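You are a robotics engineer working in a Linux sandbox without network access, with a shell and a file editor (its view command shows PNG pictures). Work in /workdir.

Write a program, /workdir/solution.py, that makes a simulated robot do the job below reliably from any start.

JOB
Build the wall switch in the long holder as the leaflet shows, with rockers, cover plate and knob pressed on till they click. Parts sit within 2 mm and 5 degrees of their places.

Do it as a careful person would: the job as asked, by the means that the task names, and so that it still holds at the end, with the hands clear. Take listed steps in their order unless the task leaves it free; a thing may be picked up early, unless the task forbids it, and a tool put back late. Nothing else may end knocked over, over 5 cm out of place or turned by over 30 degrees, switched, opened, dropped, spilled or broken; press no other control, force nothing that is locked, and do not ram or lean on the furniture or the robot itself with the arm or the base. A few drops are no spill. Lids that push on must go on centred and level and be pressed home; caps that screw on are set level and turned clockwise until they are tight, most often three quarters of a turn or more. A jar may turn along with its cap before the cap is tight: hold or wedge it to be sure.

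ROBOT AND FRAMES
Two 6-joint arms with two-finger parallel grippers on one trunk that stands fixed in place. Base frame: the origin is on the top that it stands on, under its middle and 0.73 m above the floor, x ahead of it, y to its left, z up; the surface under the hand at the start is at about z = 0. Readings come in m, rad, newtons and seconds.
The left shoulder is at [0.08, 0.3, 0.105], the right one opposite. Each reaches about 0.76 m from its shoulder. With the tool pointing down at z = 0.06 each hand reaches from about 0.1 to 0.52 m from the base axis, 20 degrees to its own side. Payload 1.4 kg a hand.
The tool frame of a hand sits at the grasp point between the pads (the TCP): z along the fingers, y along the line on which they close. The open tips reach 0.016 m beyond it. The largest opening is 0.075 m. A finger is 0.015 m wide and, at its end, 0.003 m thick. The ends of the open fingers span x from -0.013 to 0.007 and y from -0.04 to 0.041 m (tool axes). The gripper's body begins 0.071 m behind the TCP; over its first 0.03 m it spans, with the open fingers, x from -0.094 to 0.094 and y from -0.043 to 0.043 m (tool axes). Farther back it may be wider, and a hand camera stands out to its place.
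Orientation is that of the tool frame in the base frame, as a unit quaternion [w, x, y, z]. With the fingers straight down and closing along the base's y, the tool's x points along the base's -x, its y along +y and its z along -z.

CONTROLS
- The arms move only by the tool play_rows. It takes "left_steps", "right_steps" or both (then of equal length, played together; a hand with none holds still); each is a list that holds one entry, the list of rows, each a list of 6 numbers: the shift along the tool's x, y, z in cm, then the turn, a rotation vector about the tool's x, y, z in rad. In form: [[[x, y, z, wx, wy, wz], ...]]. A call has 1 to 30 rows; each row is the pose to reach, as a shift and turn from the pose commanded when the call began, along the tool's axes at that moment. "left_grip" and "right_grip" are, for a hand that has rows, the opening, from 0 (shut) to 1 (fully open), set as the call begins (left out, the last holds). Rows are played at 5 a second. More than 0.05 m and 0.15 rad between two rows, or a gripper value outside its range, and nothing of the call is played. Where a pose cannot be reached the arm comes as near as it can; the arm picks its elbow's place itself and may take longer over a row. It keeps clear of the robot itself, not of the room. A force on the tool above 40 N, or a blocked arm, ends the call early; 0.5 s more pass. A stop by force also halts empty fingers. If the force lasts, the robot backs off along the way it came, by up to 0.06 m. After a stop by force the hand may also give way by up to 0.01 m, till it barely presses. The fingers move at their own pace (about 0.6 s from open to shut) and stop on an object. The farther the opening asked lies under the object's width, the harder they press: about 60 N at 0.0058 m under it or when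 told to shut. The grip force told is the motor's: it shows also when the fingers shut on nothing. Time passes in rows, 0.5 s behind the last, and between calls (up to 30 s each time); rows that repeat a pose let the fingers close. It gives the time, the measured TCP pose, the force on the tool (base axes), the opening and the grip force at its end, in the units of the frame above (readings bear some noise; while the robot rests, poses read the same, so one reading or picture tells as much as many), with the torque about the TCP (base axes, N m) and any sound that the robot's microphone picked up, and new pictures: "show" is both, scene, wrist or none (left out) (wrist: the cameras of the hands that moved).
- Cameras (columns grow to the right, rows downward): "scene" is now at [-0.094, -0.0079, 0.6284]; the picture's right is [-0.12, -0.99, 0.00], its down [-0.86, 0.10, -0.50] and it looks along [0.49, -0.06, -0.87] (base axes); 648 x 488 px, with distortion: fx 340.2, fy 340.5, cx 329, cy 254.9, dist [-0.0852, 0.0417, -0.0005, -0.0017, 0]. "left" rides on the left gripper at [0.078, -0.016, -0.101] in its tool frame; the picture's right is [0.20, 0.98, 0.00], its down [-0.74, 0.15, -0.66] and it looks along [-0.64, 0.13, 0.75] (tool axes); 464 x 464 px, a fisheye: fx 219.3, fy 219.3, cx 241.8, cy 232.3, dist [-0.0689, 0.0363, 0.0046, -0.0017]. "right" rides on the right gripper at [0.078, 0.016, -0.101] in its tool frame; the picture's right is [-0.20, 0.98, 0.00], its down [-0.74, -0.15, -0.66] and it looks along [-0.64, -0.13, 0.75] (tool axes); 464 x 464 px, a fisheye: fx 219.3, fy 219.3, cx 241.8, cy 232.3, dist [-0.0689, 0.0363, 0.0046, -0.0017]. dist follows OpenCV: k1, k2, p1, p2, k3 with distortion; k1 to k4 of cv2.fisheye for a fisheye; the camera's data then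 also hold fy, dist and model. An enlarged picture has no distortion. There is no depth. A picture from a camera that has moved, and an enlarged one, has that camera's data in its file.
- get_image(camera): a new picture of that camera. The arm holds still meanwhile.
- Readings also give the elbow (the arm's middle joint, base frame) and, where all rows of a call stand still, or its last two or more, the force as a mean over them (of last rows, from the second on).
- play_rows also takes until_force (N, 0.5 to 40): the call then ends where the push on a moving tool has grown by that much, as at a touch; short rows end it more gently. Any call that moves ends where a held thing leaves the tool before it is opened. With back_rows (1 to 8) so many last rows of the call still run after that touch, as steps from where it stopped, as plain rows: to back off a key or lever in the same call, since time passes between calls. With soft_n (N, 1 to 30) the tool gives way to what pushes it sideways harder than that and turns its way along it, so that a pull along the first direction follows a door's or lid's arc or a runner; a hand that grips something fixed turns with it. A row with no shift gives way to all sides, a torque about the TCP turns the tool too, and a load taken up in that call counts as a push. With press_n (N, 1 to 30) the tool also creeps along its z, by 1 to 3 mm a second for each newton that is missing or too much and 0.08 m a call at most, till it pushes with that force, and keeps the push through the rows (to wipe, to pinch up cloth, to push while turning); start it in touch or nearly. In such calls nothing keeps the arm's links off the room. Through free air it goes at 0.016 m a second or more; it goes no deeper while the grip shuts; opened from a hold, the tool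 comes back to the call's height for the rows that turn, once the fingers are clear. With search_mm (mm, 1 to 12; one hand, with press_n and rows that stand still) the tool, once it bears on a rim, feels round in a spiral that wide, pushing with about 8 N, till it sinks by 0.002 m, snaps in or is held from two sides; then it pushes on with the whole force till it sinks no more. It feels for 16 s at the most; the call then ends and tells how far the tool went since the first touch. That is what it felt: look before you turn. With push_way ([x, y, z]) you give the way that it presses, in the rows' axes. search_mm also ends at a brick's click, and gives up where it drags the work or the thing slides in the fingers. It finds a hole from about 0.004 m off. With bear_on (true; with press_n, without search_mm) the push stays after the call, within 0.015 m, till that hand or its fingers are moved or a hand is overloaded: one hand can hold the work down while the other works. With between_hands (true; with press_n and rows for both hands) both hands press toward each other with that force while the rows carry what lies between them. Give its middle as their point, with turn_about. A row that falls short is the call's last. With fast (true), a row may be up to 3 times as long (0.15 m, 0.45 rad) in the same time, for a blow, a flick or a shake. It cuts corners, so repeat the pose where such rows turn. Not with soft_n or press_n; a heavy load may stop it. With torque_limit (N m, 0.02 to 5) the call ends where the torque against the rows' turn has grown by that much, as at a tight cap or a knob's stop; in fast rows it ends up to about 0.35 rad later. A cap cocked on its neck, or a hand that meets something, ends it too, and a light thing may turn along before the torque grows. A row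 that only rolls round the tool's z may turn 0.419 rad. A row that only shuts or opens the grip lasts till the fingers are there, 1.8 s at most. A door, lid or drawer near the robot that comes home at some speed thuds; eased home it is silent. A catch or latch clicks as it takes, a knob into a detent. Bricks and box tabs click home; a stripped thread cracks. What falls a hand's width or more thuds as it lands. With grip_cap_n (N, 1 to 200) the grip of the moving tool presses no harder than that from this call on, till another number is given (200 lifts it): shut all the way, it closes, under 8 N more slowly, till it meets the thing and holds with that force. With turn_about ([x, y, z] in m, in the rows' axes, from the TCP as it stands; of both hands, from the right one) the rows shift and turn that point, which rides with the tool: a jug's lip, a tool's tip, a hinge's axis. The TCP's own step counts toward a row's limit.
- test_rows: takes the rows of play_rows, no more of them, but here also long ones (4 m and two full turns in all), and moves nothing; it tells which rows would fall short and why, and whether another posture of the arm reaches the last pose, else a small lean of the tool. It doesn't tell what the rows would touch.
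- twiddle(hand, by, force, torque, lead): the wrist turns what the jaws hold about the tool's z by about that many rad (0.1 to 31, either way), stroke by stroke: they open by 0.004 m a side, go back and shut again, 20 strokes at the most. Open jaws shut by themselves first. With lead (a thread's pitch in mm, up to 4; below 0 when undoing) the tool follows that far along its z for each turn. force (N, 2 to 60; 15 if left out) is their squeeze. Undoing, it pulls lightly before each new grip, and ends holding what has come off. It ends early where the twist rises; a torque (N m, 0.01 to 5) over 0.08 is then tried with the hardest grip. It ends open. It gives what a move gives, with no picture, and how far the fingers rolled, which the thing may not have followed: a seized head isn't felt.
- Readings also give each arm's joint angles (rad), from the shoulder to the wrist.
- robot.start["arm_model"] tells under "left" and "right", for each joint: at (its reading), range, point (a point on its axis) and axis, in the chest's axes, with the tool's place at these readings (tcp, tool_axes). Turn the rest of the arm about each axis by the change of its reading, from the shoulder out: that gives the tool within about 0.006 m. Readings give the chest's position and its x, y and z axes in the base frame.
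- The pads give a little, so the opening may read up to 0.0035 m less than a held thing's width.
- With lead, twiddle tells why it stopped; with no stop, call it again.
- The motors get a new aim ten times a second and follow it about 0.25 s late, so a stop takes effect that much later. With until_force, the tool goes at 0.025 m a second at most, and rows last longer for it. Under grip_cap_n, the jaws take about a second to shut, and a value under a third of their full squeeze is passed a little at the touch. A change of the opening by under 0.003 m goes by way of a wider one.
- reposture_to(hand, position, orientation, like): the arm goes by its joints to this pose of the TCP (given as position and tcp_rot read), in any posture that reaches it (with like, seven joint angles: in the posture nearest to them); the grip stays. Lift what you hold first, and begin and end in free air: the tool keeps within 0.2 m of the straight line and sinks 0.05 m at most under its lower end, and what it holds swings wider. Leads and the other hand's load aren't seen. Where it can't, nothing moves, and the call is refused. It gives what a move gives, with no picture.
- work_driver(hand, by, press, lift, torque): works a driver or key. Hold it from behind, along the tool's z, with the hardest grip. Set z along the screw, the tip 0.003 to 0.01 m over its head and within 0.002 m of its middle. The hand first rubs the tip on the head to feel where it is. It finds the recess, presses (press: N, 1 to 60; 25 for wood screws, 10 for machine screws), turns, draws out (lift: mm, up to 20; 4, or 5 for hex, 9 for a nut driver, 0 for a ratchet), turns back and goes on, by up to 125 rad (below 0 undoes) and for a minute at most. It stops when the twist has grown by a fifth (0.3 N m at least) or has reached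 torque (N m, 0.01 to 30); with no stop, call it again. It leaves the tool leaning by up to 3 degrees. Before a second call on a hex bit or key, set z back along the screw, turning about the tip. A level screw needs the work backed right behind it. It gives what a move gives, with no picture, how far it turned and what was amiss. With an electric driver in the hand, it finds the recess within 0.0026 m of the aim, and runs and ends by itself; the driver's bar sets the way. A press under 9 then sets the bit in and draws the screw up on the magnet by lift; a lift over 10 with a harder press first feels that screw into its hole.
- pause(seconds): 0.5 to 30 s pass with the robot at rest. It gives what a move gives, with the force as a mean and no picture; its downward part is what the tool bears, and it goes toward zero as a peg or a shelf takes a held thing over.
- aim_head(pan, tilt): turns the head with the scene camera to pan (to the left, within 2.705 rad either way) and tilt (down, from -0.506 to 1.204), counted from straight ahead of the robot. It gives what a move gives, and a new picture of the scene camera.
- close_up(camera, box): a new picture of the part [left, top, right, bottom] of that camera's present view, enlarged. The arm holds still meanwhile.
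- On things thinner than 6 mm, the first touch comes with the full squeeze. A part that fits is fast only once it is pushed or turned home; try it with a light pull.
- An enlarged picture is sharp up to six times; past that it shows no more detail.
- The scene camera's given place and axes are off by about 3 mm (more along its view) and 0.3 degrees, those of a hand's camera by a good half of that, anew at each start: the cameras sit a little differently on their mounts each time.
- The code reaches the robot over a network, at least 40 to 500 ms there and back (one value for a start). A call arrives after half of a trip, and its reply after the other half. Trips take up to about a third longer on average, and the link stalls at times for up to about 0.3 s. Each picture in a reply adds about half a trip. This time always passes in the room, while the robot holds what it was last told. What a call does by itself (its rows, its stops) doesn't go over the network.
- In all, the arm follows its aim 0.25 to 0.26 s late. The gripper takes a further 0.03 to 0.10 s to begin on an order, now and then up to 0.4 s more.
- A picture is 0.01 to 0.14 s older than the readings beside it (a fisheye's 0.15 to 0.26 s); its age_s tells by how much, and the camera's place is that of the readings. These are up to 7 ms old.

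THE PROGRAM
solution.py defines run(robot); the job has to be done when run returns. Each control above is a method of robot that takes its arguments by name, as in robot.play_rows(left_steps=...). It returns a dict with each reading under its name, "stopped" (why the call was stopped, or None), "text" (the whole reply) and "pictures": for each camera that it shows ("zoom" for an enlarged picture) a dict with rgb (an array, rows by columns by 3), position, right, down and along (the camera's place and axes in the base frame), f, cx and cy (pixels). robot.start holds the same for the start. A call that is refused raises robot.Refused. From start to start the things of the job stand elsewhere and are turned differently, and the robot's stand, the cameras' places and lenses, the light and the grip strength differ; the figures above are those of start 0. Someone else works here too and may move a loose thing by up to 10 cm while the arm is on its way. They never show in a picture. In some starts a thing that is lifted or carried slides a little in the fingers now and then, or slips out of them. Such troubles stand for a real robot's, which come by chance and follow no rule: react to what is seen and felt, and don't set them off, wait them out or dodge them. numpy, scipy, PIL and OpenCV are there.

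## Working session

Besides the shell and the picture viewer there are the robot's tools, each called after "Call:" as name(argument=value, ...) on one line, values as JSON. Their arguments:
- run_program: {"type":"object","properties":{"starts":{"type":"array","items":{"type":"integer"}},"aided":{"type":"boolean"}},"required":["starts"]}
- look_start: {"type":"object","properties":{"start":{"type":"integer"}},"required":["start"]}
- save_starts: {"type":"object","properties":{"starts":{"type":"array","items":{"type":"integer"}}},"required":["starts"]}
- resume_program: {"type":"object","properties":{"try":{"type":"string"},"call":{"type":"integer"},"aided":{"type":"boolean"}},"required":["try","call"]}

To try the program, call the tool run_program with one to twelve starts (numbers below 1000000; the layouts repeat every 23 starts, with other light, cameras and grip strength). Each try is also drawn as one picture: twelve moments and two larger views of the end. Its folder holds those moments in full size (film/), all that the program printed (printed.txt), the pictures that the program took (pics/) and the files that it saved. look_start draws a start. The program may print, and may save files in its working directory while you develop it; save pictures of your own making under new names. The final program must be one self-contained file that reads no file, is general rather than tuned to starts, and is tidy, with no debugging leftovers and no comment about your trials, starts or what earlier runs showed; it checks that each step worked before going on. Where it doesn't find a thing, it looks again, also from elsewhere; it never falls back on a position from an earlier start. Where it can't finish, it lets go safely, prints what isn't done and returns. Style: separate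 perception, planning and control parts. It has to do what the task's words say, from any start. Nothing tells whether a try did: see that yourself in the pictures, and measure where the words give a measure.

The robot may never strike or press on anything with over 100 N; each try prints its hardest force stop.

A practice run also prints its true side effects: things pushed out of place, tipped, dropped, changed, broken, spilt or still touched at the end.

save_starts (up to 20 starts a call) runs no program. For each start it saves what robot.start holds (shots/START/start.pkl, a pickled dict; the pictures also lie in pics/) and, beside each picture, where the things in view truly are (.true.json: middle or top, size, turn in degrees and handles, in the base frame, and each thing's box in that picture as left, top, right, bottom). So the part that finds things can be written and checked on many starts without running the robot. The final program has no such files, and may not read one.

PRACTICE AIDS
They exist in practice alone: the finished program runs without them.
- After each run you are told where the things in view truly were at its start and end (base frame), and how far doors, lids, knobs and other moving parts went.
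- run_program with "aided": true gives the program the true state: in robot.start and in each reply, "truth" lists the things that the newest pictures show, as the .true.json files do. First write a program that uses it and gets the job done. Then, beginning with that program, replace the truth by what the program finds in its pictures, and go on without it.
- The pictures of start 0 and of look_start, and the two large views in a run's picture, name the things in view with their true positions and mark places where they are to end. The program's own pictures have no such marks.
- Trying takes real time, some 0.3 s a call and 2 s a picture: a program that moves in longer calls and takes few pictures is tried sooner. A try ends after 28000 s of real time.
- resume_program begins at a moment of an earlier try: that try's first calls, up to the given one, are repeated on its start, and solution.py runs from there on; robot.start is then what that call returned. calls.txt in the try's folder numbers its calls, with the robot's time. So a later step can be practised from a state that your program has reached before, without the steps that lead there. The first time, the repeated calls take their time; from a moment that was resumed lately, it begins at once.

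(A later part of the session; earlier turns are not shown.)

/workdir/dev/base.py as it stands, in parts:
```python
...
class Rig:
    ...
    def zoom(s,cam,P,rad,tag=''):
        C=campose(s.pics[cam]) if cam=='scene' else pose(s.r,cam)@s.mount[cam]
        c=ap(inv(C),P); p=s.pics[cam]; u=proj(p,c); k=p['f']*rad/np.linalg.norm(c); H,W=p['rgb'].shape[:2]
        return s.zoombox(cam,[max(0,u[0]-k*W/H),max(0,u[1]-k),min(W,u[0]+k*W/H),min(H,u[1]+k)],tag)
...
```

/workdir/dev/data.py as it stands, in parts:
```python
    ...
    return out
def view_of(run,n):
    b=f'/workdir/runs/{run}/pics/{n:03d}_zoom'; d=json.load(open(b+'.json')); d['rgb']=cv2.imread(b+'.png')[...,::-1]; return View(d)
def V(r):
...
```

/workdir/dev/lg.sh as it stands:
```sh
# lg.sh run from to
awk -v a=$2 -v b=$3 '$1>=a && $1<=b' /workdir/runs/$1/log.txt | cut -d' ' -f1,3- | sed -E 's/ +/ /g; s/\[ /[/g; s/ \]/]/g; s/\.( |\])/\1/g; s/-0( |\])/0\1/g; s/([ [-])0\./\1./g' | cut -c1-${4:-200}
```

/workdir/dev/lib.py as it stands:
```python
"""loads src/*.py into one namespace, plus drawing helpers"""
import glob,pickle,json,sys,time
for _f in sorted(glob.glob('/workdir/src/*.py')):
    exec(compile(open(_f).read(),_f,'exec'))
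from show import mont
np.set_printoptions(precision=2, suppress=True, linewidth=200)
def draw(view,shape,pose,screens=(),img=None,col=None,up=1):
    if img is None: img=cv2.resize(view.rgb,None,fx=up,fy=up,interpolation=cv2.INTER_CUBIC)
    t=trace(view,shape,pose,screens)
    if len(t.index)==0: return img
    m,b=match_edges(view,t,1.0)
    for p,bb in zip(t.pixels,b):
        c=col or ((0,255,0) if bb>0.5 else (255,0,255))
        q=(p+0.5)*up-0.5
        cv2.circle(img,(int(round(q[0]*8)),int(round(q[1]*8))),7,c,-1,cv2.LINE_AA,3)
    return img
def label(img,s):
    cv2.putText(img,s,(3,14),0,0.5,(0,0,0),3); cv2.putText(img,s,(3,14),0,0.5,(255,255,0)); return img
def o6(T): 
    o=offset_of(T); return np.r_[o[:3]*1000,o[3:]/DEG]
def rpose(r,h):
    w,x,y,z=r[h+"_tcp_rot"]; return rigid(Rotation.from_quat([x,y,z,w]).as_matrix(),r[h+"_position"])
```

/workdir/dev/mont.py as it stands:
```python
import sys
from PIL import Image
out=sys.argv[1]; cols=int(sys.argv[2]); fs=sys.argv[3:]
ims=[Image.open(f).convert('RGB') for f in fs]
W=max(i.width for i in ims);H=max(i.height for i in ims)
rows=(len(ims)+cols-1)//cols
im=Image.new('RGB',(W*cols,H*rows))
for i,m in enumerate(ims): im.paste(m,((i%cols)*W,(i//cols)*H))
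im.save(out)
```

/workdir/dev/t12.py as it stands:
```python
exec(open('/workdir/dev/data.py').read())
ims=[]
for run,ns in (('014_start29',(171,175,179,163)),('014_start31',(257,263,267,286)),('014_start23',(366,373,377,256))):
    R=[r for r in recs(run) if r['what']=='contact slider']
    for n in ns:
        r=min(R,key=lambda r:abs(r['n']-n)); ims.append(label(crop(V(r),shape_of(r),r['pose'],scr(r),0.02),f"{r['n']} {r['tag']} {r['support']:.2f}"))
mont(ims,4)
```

View /workdir/dev/m.png

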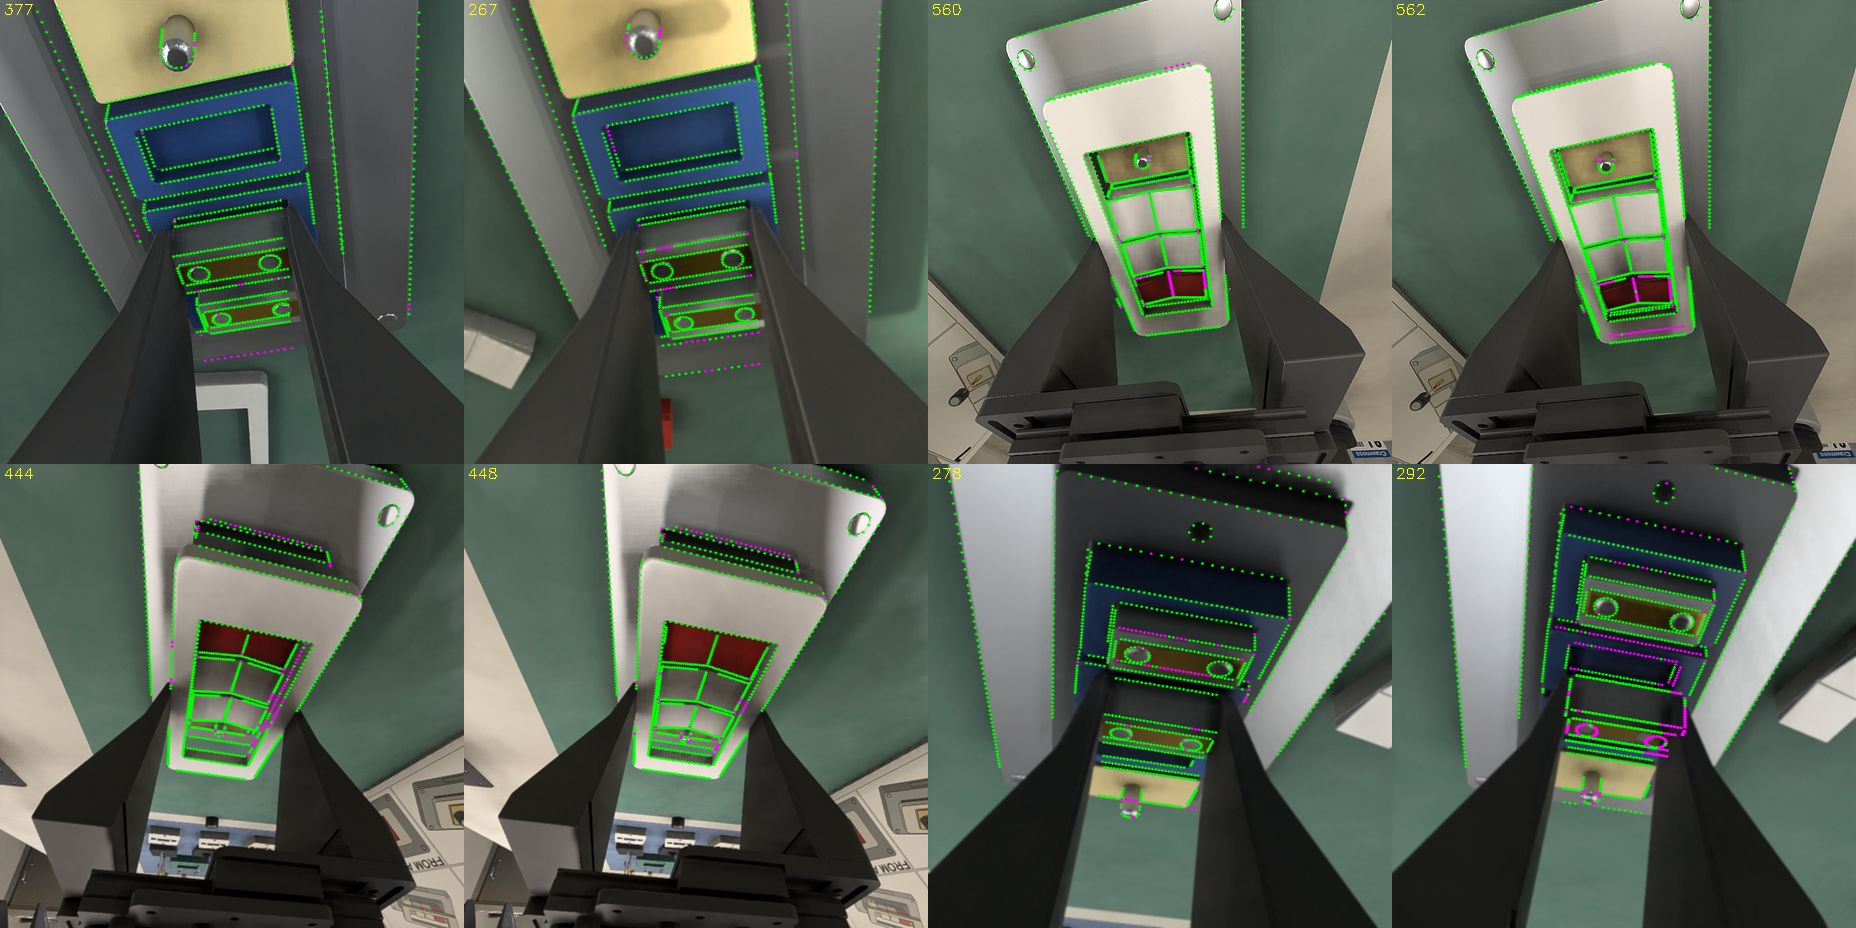

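```bash
cd /workdir && for s in 29 31 23; do ls runs/014_start$s/pics | grep png | sed 's/_.*//' | tr '\n' ' '; echo; done; df -h /workdir | tail -1; du -sh runs/014_start29/*
```

```text
000 000 000 002 004 005 006 007 011 012 013 014 015 016 017 018 019 021 022 023 024 025 026 029 031 034 040 048 050 056 058 061 064 067 069 075 077 080 083 090 092 095 097 100 106 108 111 113 115 119 121 123 128 130 133 135 138 141 143 147 150 152 155 162 164 168 170 173 176 178 180 185 187 189 192 195 197 199 201 205 208 210 212 214 216 218 220 223 225 227 229 231 233 235 238 240 242 244 246 248 250 253 255 257 259 261 263 265 267 270 272 275 281 284 288 290 292 295 298 300 302 306 308 312 315 317 321 323 327 330 332 336 338 342 345 347 351 353 357 362 364 369 371 376 
000 000 000 002 004 005 006 007 011 012 013 014 015 017 018 019 020 021 023 024 025 026 027 031 034 038 040 043 045 048 050 056 058 061 063 066 068 072 076 078 079 082 084 091 093 096 098 100 104 107 109 111 117 120 122 124 128 130 132 135 139 142 144 146 149 154 156 162 164 166 170 173 176 181 184 186 188 190 192 195 197 199 201 203 205 208 210 212 214 216 218 221 223 225 227 229 231 234 236 238 240 242 244 247 249 251 253 255 257 261 267 269 271 277 279 281 283 285 287 290 293 295 297 299 303 305 308 310 312 314 316 318 320 322 324 328 330 332 336 338 341 343 346 348 350 352 354 359 361 363 367 369 371 373 378 380 382 386 388 390 394 397 401 404 406 411 414 416 418 422 425 428 433 435 437 439 441 443 445 450 
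000 000 000 002 004 005 006 007 011 012 013 014 015 016 018 019 020 021 022 023 025 026 027 030 033 035 038 043 045 048 050 053 055 059 062 064 069 072 074 078 081 083 088 091 093 097 104 106 109 115 124 126 131 133 135 138 145 147 149 151 156 158 161 163 165 167 169 172 174 176 178 180 183 185 187 189 191 193 196 198 200 202 204 206 209 211 213 215 217 219 222 224 226 228 230 232 235 237 239 241 243 245 247 250 252 255 264 266 268 273 275 277 280 283 285 289 291 293 295 298 300 302 304 306 308 310 312 314 317 319 321 323 325 327 329 331 333 335 338 340 342 344 346 348 350 352 354 356 359 361 363 365 367 369 371 373 375 377 381 389 391 394 398 400 402 405 410 412 417 419 421 423 425 427 430 432 434 436 438 440 442 444 446 448 450 452 454 457 459 461 463 465 467 469 471 473 475 477 479 481 484 486 488 490 492 495 504 506 508 512 514 516 518 521 526 528 532 534 536 538 540 542 544 546 548 550 552 555 557 559 561 563 565 567 569 571 573 575 577 579 581 583 585 588 590 592 594 596 598 600 602 604 606 609 615 617 622 624 626 628 630 632 634 636 638 640 642 644 646 648 650 652 655 657 659 661 663 665 667 669 671 673 675 677 679 681 683 685 687 689 691 694 696 698 700 702 704 707 713 715 719 721 723 725 727 731 734 736 741 743 745 749 752 754 756 762 764 766 770 772 774 778 780 784 790 792 794 798 800 802 804 808 812 814 816 822 824 826 828 830 834 
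/dev/vda        252G  2.6G   79G   4% /
52K	runs/014_start29/calls.log
8.0K	runs/014_start29/calls.txt
3.8M	runs/014_start29/dbg
2.7M	runs/014_start29/film
1.3M	runs/014_start29/film.png
28K	runs/014_start29/log.txt
37M	runs/014_start29/pics
4.0K	runs/014_start29/printed.txt
900K	runs/014_start29/rec.pkl
88K	runs/014_start29/solution.py
412K	runs/014_start29/state
```

```bash
cd /workdir && tail -2 runs/014_start29/calls.txt && python - <<'E'
t=open('dev/data.py').read()
t=t.replace('''def view_of(run,n):
    b=f'/workdir/runs/{run}/pics/{n:03d}_zoom';''','''import functools
@functools.cache
def picmap(run): return dict(zip([int(l.split()[0]) for l in open(f'/workdir/runs/{run}/calls.log') if l.split()[2]=='close_up'],sorted(glob.glob(f'/workdir/runs/{run}/pics/*zoom.png'),key=lambda f:int(f.split('/')[-1].split('_')[0]))))
def view_of(run,n):
    b=picmap(run)[n][:-4];''')
open('dev/data.py','w').write(t)
E
python dev/t12.py
```

```text
335 587.5 s play_rows
336 591.3 s play_rows
```

View /workdir/dev/m.png

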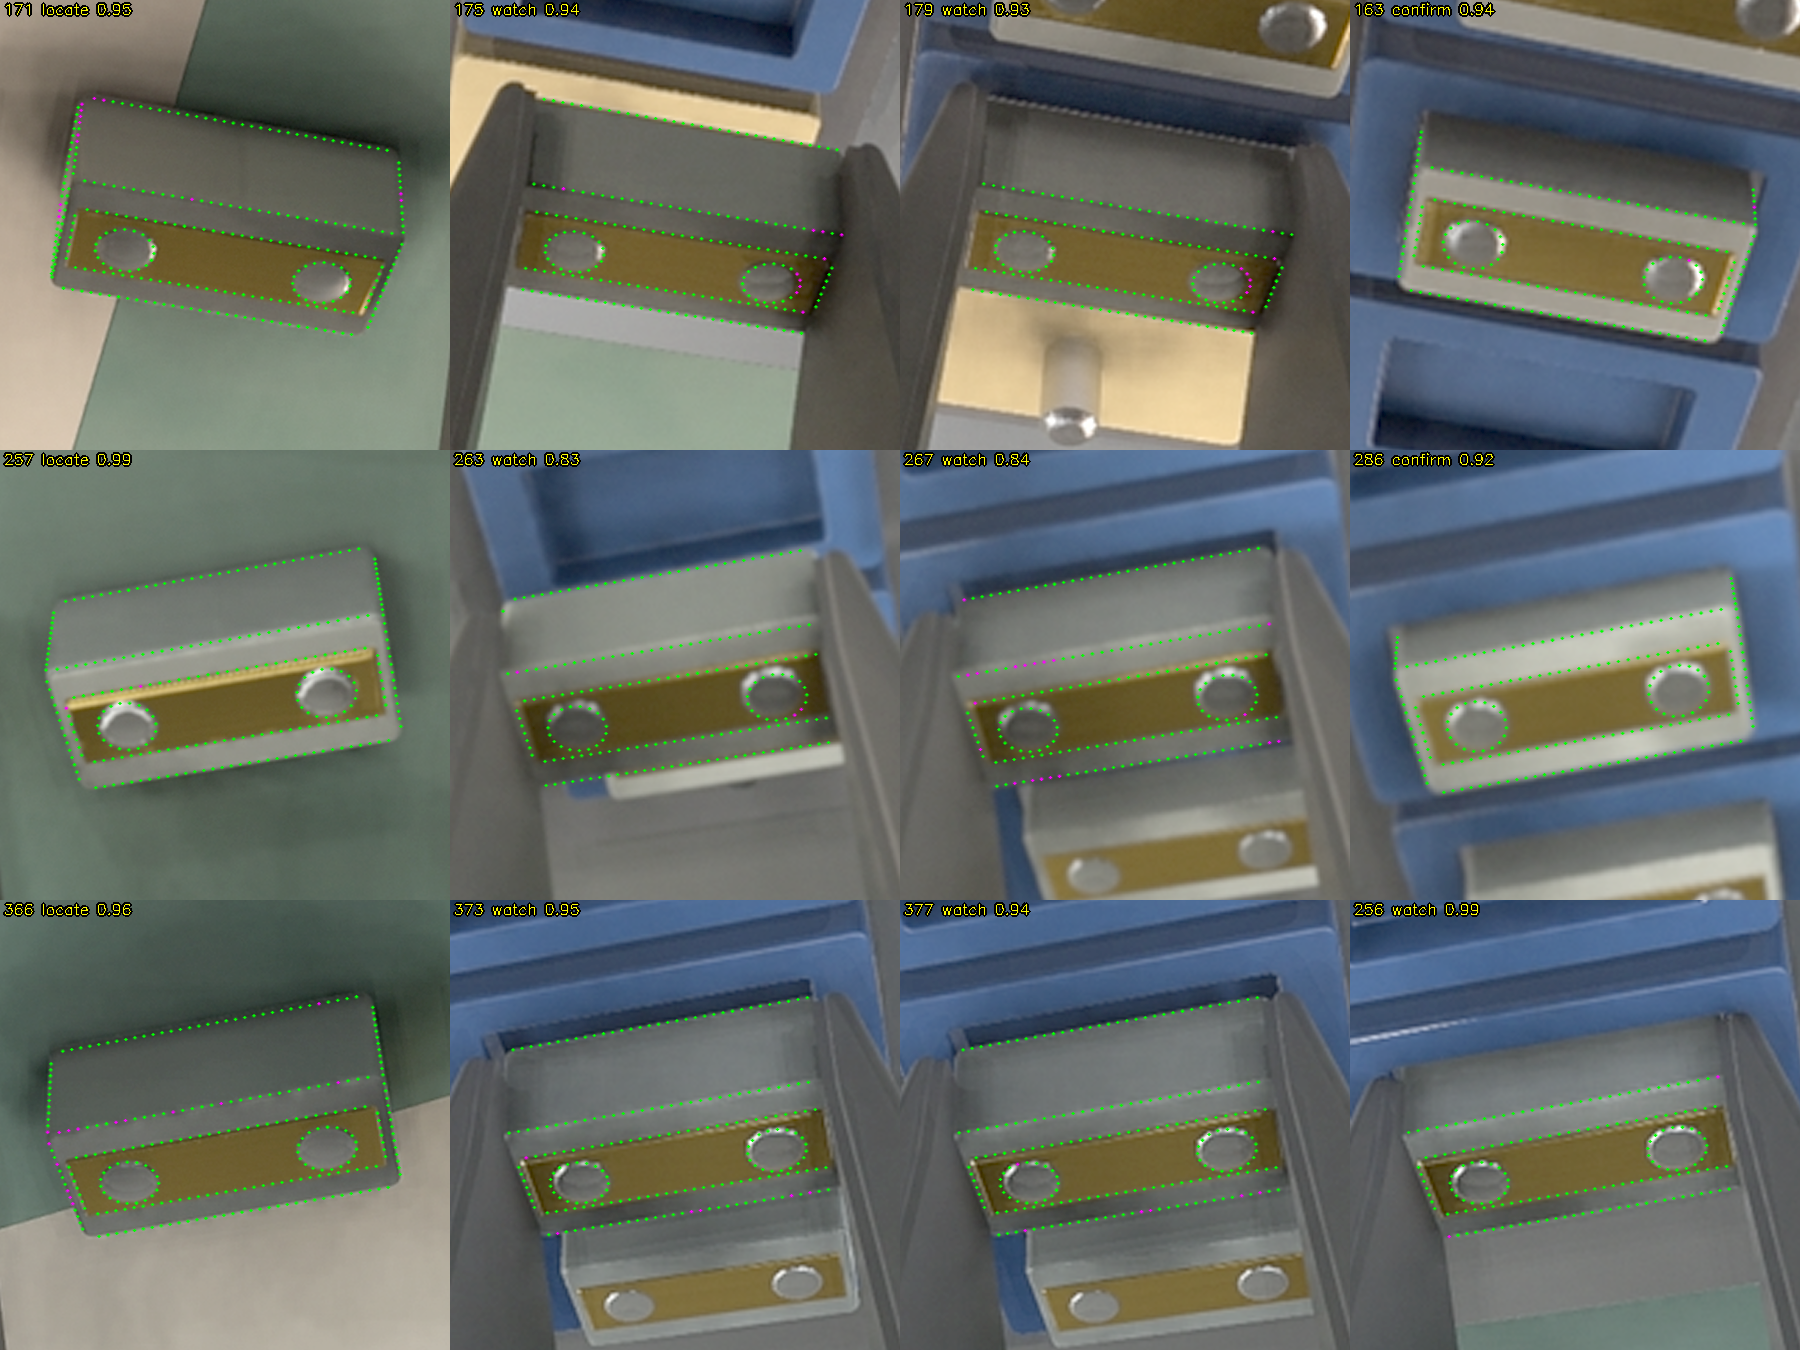

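```bash
cd /workdir && bash dev/lg.sh 014_start24 64 112 170 | grep -v "find \[\]" | head -32; echo; bash dev/lg.sh 014_start27 24 66 170 | grep -v "find \[\]"; grep -h "out of reach" runs/014_start{27,30,33}/calls.log | sed -E 's/ play_rows \{.(left|right)_steps.: .([0-9]+x).*\}/ \2/; s/hand out of reach, approached as far as the arm can//; s/, /,/g' | cut -c1-260 | sed -n '1,2p;10,20p'; python dev/mont.py dev/m.png 4 runs/014_start24/dbg/{0{8,9}?}.jpg 2>/dev/null; ls runs/014_start24/dbg | tr '\n' ' ' | sed 's/.jpg//g' | cut -c150-400;  ls runs/014_start27/dbg | tr '\n' ' ' | sed 's/.jpg//g' | cut -c60-160
```

```text
64 SEARCHED 13 missing []
64 == 1 switch frame
64 LEG left frame 178,235 .99 turn 1 lean -12 open 70 cost 5.9 RELAY [140 -80 0] 1.8s
64 rest right [.09 -.5 .15]
67 locate [.99] miss [-3.5 -4.3 26.9 -.4 .5 .2] moved [.8 1.9 -.2] jump [-1.6 1.9 .7 -.2 -.3 .2]
69 locate [.9] miss [-.9 .5 -.2 .1 .2 -.4] moved [-.2 1 0] jump [-.6 -.4 .6 .4 -.2 .2]
71 got 53.7 hold [.1 -.6 .4 -7 0 0] err [-2.6 6.1 -.3 .2 .5 1.2]
71 tight route -3
72 # stopped in row 9 (left hand): the held thing left the tool; the commanded pose is now the measured one stopped in row 9 (left hand): the held thing left the tool; th
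72 !! SETBACK in set_down : the left arm was stopped: stopped in row 9 (left hand): the held thing left the tool; the commanded pose is now the measured one []
72 LEG None .0s
72 rest left [.09 .5 .15]
74 find ['frame 183,237 .74', 'frame 595,113 .57', 'frame 521,160 .50', 'frame 581,-32 .48', 'frame 349,316 .47', 'frame 383,-376 .43']
75 find ['frame 183,236 .99']
75 find ['plate 351,320 .99', 'plate 188,239 .70', 'plate 596,106 .63', 'plate 693,-351 .61', 'plate 232,130 .58', 'plate 631,-506 .56']
76 find ['plate 350,319 1.00']
78 find ['body 145,62 .97']
81 find ['body 405,-160 .99', 'whi 203,-192 .82', 'slider 316,-248 .80']
82 find ['red 225,78 .92', 'slider 297,-95 .90', 'knob 239,-83 .85', 'slider 202,20 .84', 'whi 342,-28 .71']
83 find ['red 225,78 .90']
85 find ['body 404,-160 .99', 'module 488,-231 .84']
86 find ['whi 453,17 .94']
88 HEAD SCAN 13 ['plate 350,319 1.00', 'frame 183,236 .99', 'body 404,-160 .99', 'body 145,62 .97', 'whi 453,17 .94', 'red 225,78 .92', 'slider 297,-95 .90', 'module 488,
111 find ['body 147,58 .94']

24 HEAD SCAN 13 ['plate 380,267 1.00', 'frame 139,176 .97', 'body 35,-173 .99', 'body 261,168 .98', 'body 265,-106 .98', 'whi 474,-324 .96', 'knob 465,-269 .93', 'whi 449
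24 SEARCHED 13 missing []
24 == 1 switch frame
24 LEG left frame 139,176 .97 turn 0 lean 0 open 70 cost .0 .1s
27 wake left err [-1.4 -4.4 .5 .8 -.4 .2] [.97]
29 locate [.98] miss [-.6 .1 29.2 -.1 0 .3] moved [-.4 -.4 -.1] jump [-.1 -1.1 -.2 .3 -.1 0]
31 locate [.97] miss [.3 -.4 -.8 -.1 0 -.1] moved [.2 0 0] jump [-.1 -.1 -.3 0 0 0]
33 # stopped in row 3 (left hand): the held thing left the tool; the commanded pose is now the measured one stopped in row 3 (left hand): the held thing left the tool; th
33 !! SETBACK in fetch : the left arm was stopped: stopped in row 3 (left hand): the held thing left the tool; the commanded pose is now the measured one []
33 LEG None .0s
33 rest left [.09 .5 .15]
35 find ['frame 139,175 .89', 'frame 576,183 .53', 'frame 550,23 .50', 'frame 511,252 .45', 'frame 374,-438 .43', 'frame 464,-538 .41']
36 find ['frame 139,174 .98']
36 find ['plate 382,268 .86', 'plate 143,175 .85', 'plate 563,-21 .66', 'plate 523,184 .58', 'plate 567,162 .57', 'plate 683,-34 .52']
37 find ['plate 380,267 1.00']
38 find ['body 35,-173 .98']
39 find ['body 35,-173 .99', 'module 144,-20 .87']
42 find ['slider 409,-243 .90']
43 find ['body 265,-106 .99', 'module 144,-20 .87', 'red 197,52 .87', 'slider 348,-105 .84', 'slider 410,-44 .82']
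44 find ['body 261,168 .98', 'red 197,52 .86']
46 find ['whi 474,-324 .94', 'knob 465,-269 .93', 'slider 409,-243 .88']
47 find ['whi 449,53 .87', 'slider 410,-44 .76']
48 find ['whi 449,53 .88']
49 HEAD SCAN 13 ['plate 380,267 1.00', 'frame 139,174 .98', 'body 265,-106 .99', 'body 35,-173 .99', 'body 261,168 .98', 'whi 474,-324 .94', 'knob 465,-269 .93', 'whi 449
49 SEARCHED 13 missing []
49 LEG left frame 139,174 .98 turn 0 lean 0 open 70 cost .0 .1s
51 locate [.97] miss [1.5 2.9 30.5 .5 -.1 0] moved [0 -.5 0] jump [.3 -.6 -.1 .1 .1 0]
53 locate [.96] miss [-1.2 .4 -1.2 -.2 .2 0] moved [-.1 .2 0] jump [-.3 -.1 -.3 .1 -.1 0]
55 locate [.97] miss [.3 .9 -.2 -.1 -.1 .2] moved [-.1 0 0] jump [0 0 .2 0 0 0]
57 got 53.1 hold [-.8 0 .2 0 .1 0] err [.5 -4.3 -.4 1 0 .1]
59 watch insert [.4, .95, .96] miss [5.2 -2.6 34.5 -.4 -28.7 .6] hold [-4.9 .3 -.1 .8 28.6 .2] jump [-.9 -1.2 -1.2 .1 -.1 -.1] Fz 11.7
60 # left hand out of reach, approached as far as the arm can: row 4 (row 4: joint 4 at its end (1 is at the shoulder); short by .004 m and .122 rad)
61 watch line_up [.84, .99] miss [2.5 1.1 11.4 1 -6 .4] hold [-4.7 .3 -.1 .5 27.8 .3] jump [-.9 1.7 2.2 .4 -.5 -.3] Fz .3
62 # left hand out of reach, approached as far as the arm can: row 1 (row 1: joint 4 at its end (1 is at the shoulder); short by .01 m and .07 rad)
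63 watch line_up [.86, .99] miss [1.7 .7 10.5 .8 -5.6 .4] hold [-4.7 .3 -.1 .5 27.7 .3] jump [-.7 -.3 .5 .1 0 0] Fz .9
64 # left hand out of reach, approached as far as the arm can: row 1 (row 1: joint 4 at its end (1 is at the shoulder); short by .009 m and .07 rad)
65 watch line_up [.84, .99] miss [1 .5 10.6 1.2 -5.1 .2] hold [-4.7 .3 -.1 .5 27.6 .3] jump [.6 .4 .5 0 .2 0] Fz -.9
66 # left hand out of reach, approached as far as the arm can: row 1 (row 1: joint 4 at its end (1 is at the shoulder); short by .01 m and .07 rad)
60 83.8 12x ([0.3163,0.0423,0.0467],[-3.2,5.0,0.3],0.0531,[0.967,0.827,0.0,1.107,1.525,1.826,-0.564]) ['left : row 4 (row 4: joint 4 at its end (1 is at the shoulder); short by 0.004 m and 0.122 rad)']
62 84.8 9x ([0.3163,0.0434,0.0466],[2.3,-3.1,0.9],0.0531,[0.967,0.826,0.0,1.114,1.525,1.829,-0.565]) ['left : row 1 (row 1: joint 4 at its end (1 is at the shoulder); short by 0.01 m and 0.07 rad)']
82 97.6 9x ([0.3141,0.0466,0.0529],[0.7,-2.0,-0.3],0.0531,[0.979,0.803,0.0,1.14,1.525,1.864,-0.548]) ['left : row 1 (row 1: joint 4 at its end (1 is at the shoulder); short by 0.007 m and 0.052 rad)']
88 102.9 9x ([0.3148,0.0487,0.0513],[-1.7,2.5,-0.6],0.0531,[0.983,0.808,0.0,1.145,1.525,1.88,-0.546]) ['left : row 1 (row 1: joint 4 at its end (1 is at the shoulder); short by 0.011 m and 0.07 rad)']
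90 103.9 9x ([0.3148,0.0487,0.0513],[-1.0,2.7,-1.3],0.0531,[0.983,0.808,0.0,1.145,1.525,1.88,-0.546]) ['left : row 1 (row 1: joint 4 at its end (1 is at the shoulder); short by 0.008 m and 0.07 rad)']
92 105.0 9x ([0.3136,0.0489,0.0508],[-1.8,4.4,0.4],0.0531,[0.983,0.808,0.0,1.148,1.525,1.88,-0.538]) ['left : row 1 (row 1: joint 4 at its end (1 is at the shoulder); short by 0.009 m and 0.052 rad)']
94 106.0 9x ([0.3133,0.0486,0.0508],[0.0,1.1,0.3],0.0531,[0.984,0.808,0.0,1.148,1.525,1.88,-0.538]) ['left : row 1 (row 1: joint 4 at its end (1 is at the shoulder); short by 0.009 m and 0.035 rad)']
96 107.0 9x ([0.3133,0.0486,0.0508],[-0.4,0.6,-0.2],0.0531,[0.984,0.808,0.0,1.148,1.525,1.88,-0.538]) ['left : row 1 (row 1: joint 4 at its end (1 is at the shoulder); short by 0.009 m and 0.035 rad)']
102 112.3 9x ([0.3129,0.0493,0.0484],[-1.4,3.5,-0.4],0.0531,[0.988,0.813,0.0,1.154,1.522,1.888,-0.531]) ['left : row 1 (row 1: joint 4 at its end (1 is at the shoulder); short by 0.012 m and 0.052 rad)']
104 113.4 9x ([0.3129,0.0492,0.0484],[-2.0,3.4,-0.6],0.0531,[0.988,0.813,0.0,1.154,1.522,1.888,-0.532]) ['left : row 1 (row 1: joint 4 at its end (1 is at the shoulder); short by 0.01 m and 0.052 rad)']
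106 114.4 9x ([0.3129,0.0492,0.0484],[-0.5,3.0,-1.2],0.0531,[0.988,0.815,0.0,1.154,1.522,1.888,-0.531]) ['left : row 1 (row 1: joint 4 at its end (1 is at the shoulder); short by 0.01 m and 0.035 rad)']
108 115.4 9x ([0.3124,0.0497,0.0483],[1.0,-1.7,0.2],0.0531,[0.988,0.813,0.0,1.157,1.522,1.888,-0.532]) ['left : row 1 (row 1: joint 4 at its end (1 is at the shoulder); short by 0.009 m and 0.035 rad)']
110 116.5 9x ([0.3122,0.0498,0.0481],[0.6,-0.7,-0.1],0.0531,[0.988,0.813,0.0,1.157,1.522,1.888,-0.532]) ['left : row 1 (row 1: joint 4 at its end (1 is at the shoulder); short by 0.01 m and 0.035 rad)']
46 047 049 050 051 052 053 054 057 059 060 061 062 063 064 067 069 074 075 076 077 078 079 080 081 082 083 084 085 086 087 088 090 091 092 093 094 095 097 098 099 100 101 102 104 105 106 107 108 109 111 112 113 114 115 116 119 120 121 122 123 124 127 
 020 021 022 023 024 027 029 031 035 036 037 038 039 040 041 042 043 044 045 046 047 048 049 051 053 
```

```bash
cd /workdir && cat > dev/cl.sh <<'E'
awk -v a=$2 -v b=$3 '$1>=a && $1<=b && $3=="play_rows"' /workdir/runs/$1/calls.log | sed -E "s/play_rows //; s/_steps'//; s/, /,/g; s/hand out of reach,approached as far as the arm can//; s/'//g" | cut -c1-${4:-250}
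E
bash dev/cl.sh 014_start27 30 33; bash dev/cl.sh 014_start27 56 58;  bash dev/cl.sh 014_start27 178 179; bash dev/cl.sh 014_start24 70 72; bash dev/lg.sh 014_start24 112 190 150 | grep -v "find \|SCAN" | head -12; for s in 30 33; do grep -h "out of reach" runs/014_start$s/calls.log | cut -d' ' -f1 | head -3 | while read n; do bash dev/cl.sh 014_start$s $n $n; done; done;  grep -E "LEG.*module" runs/014_start33/log.txt | cut -c1-100;  grep -E "LEG.*knob" runs/014_start30/log.txt | cut -c1-100; python dev/mont.py dev/m.png 3 runs/014_start27/dbg/059.jpg runs/014_start24/dbg/{069,082}.jpg
```

```text
30 42.1 {left: 8x[0.06,-0.06,2.92,0.0,-0.0,0.01]} ([0.1389,0.1809,0.0193],[-1.6,-0.1,1.6],0.0699,[0.843,-0.269,0.0,2.487,0.934,1.588,0.553]) []
32 43.9 {left: 1x[0.0,0.0,0.0,0.0,0.0,0.0],left_grip: 0.0} ([0.1388,0.1799,0.0191],[-1.2,1.8,1.0],0.0532,[0.843,-0.262,0.0,2.484,0.934,1.583,0.55]) []
33 45.9 {left: 3x[0.0,-0.04,-2.34,0.0,0.01,0.0]} ([0.1397,0.1799,0.042],[0.1,1.3,-0.8],0.0,[0.836,-0.304,0.0,2.416,1.037,1.576,0.539]) [stopped in row 3 (left hand): the held thing left the tool; the commanded pose is now the measured one]
56 75.6 {left: 1x[0.0,0.0,0.0,0.0,0.0,0.0],left_grip: 0.0} ([0.1387,0.1784,0.02],[0.6,-1.8,4.3],0.0531,[0.853,-0.264,0.0,2.48,0.934,1.587,0.557]) []
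57 76.9 {left: 4x[0.04,0.01,-2.4,0.0,0.0,0.0]} ([0.1393,0.1781,0.0426],[0.4,-0.2,-1.1],0.0531,[0.853,-0.3,0.0,2.41,1.038,1.587,0.552]) []
58 81.9 {left: 22x[-20.71,-7.13,-1.64,-0.0,0.0,1.27]} ([0.3146,0.0488,0.0654],[-0.8,-3.2,11.7],0.0531,[0.867,0.476,0.0,1.471,1.197,1.59,-0.695]) []
178 164.6 {left: 3x[0.88,0.2,-1.77,0.0,-0.0,-0.0]} ([0.3084,0.0575,0.066],[0.7,-1.1,-1.1],0.0531,[0.995,0.744,0.0,1.206,1.527,1.909,-0.525]) [left : row 1 (row 1: joint 4 at its end (1 is at the shoulder); short by 0.007 m and 0.0 rad)]
179 165.3 {left: 3x[0.88,0.21,-1.77,0.0,-0.0,-0.0]} ([0.3085,0.0581,0.069],[2.2,-3.8,0.1],0.0531,[0.993,0.731,0.0,1.213,1.527,1.911,-0.531]) [left : row 1 (row 1: joint 4 at its end (1 is at the shoulder); short by 0.007 m and 0.0 rad)]
70 89.1 {left: 1x[0.0,0.0,0.0,0.0,0.0,0.0],left_grip: 0.0} ([0.1745,0.2237,0.0207],[-1.4,0.5,2.5],0.0537,[0.525,-0.031,0.0,2.351,1.051,1.616,0.368]) []
71 90.5 {left: 3x[0.49,0.23,-2.33,0.0,0.0,0.0]} ([0.1761,0.2236,0.0435],[-2.5,0.3,-1.4],0.0537,[0.52,-0.079,0.0,2.292,1.148,1.613,0.363]) []
72 92.8 {left: 30x[-1.71,-25.92,-9.33,-0.48,-0.2,2.61]} ([0.1897,0.2047,0.1007],[0.7,0.7,-0.7],0.0001,[0.656,-0.07,0.0,2.042,1.365,1.625,0.119]) [stopped in row 9 (left hand): the held thing left the tool; the commanded pose is now the measured one]
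116 rest left [.09 .5 .15]
124 SEARCHED 13 missing []
124 LEG left frame 183,236 .99 turn 0 lean -12 open 70 cost 4.8 RELAY [140 -80 0] 2.0s
124 rest right [.09 -.5 .15]
129 !! SETBACK in locate : the switch frame is not where it was seen [.18]
129 LEG None .2s
129 rest left [.09 .5 .15]
173 rest left [.09 .5 .15]
181 SEARCHED 13 missing []
181 LEG None .2s
181 !! SETBACK in advance : no switch frame was found within reach []
181 LEG None .2s
285 531.2 {right: 7x[0.59,-0.34,3.47,0.01,0.01,-0.0]} ([0.0705,0.0273,0.0555],[0.7,0.7,1.5],0.0364,[1.393,0.101,0.0,2.016,0.942,1.527,1.972]) ["right : row 1 (row 1: the arm would meet the robots body; short by 0.017 m and 0.017 rad)"]
104 171.7 {right: 30x[32.37,24.2,0.38,-0.01,-0.01,1.17],right_grip: 0.51} ([0.0657,-0.438,0.075],[-0.4,-1.1,0.3],0.038,[-1.173,-0.557,0.0,2.428,1.279,1.597,-1.555]) ["right : row 25 (row 25: the arm would meet the robots body; short by 0.004 m and 0.
106 172.9 {right: 10x[-0.23,-0.47,4.99,0.01,-0.02,-0.0]} ([0.0672,-0.4417,0.0453],[-1.4,-0.7,1.1],0.038,[-1.171,-0.525,0.0,2.532,1.14,1.597,-1.555]) ["right : row 2 (row 2: the arm would meet the robots body; short by 0.01 m and 0.0 rad)"]
107 180.5 {right: 30x[-1.11,3.15,-5.56,-0.02,-0.01,2.12],right_grip: 0.51} ([0.0589,-0.4029,0.0995],[-0.6,2.0,-1.0],0.038,[-1.445,-0.501,0.0,2.3,1.344,1.597,-0.223]) ["right : row 25 (row 25: the arm would meet the robots body; short by 0.002 m and 0
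103 164.0 LEG right module 69,-442 0.85 turn 90 lean -0 open 38 cost 3.5 RELAY [220.   0. 180.] 1.7s
106 172.9 LEG right module 71,-442 0.85 turn -90 lean -0 open 38 cost 3.5 RELAY [220.   0.   0.] 1.8
108 181.3 LEG right module 71,-442 0.85 turn 90 lean 12 open 38 cost 4.5 RELAY [220.   0. 180.] 1.9s
120 196.1 LEG right module 71,-443 0.85 turn -90 lean 12 open 38 cost 4.5 RELAY [220.   0.   0.] 1.9
121 202.4 LEG right module 71,-443 0.85 turn 90 lean -12 open 38 cost 4.5 RELAY [ 220.    0. -150.] 
124 212.0 LEG right module 71,-442 0.85 turn -90 lean -12 open 38 cost 4.5 RELAY [220.   0.  30.] 1.
125 218.9 LEG right module 71,-442 0.85 turn 0 lean -22 open 56 cost 6.1 RELAY [220.   0.   0.] 1.9s
138 248.8 LEG right module 224,0 1.00 turn 180 lean -0 open 56 cost 0.0 0.1s
279 511.1 LEG right knob 87,7 0.98 turn 150 lean -0 open 37 cost 1.1 0.4s
285 531.2 LEG left knob 84,11 0.98 turn -0 lean 22 open 37 cost 2.6 0.3s
```

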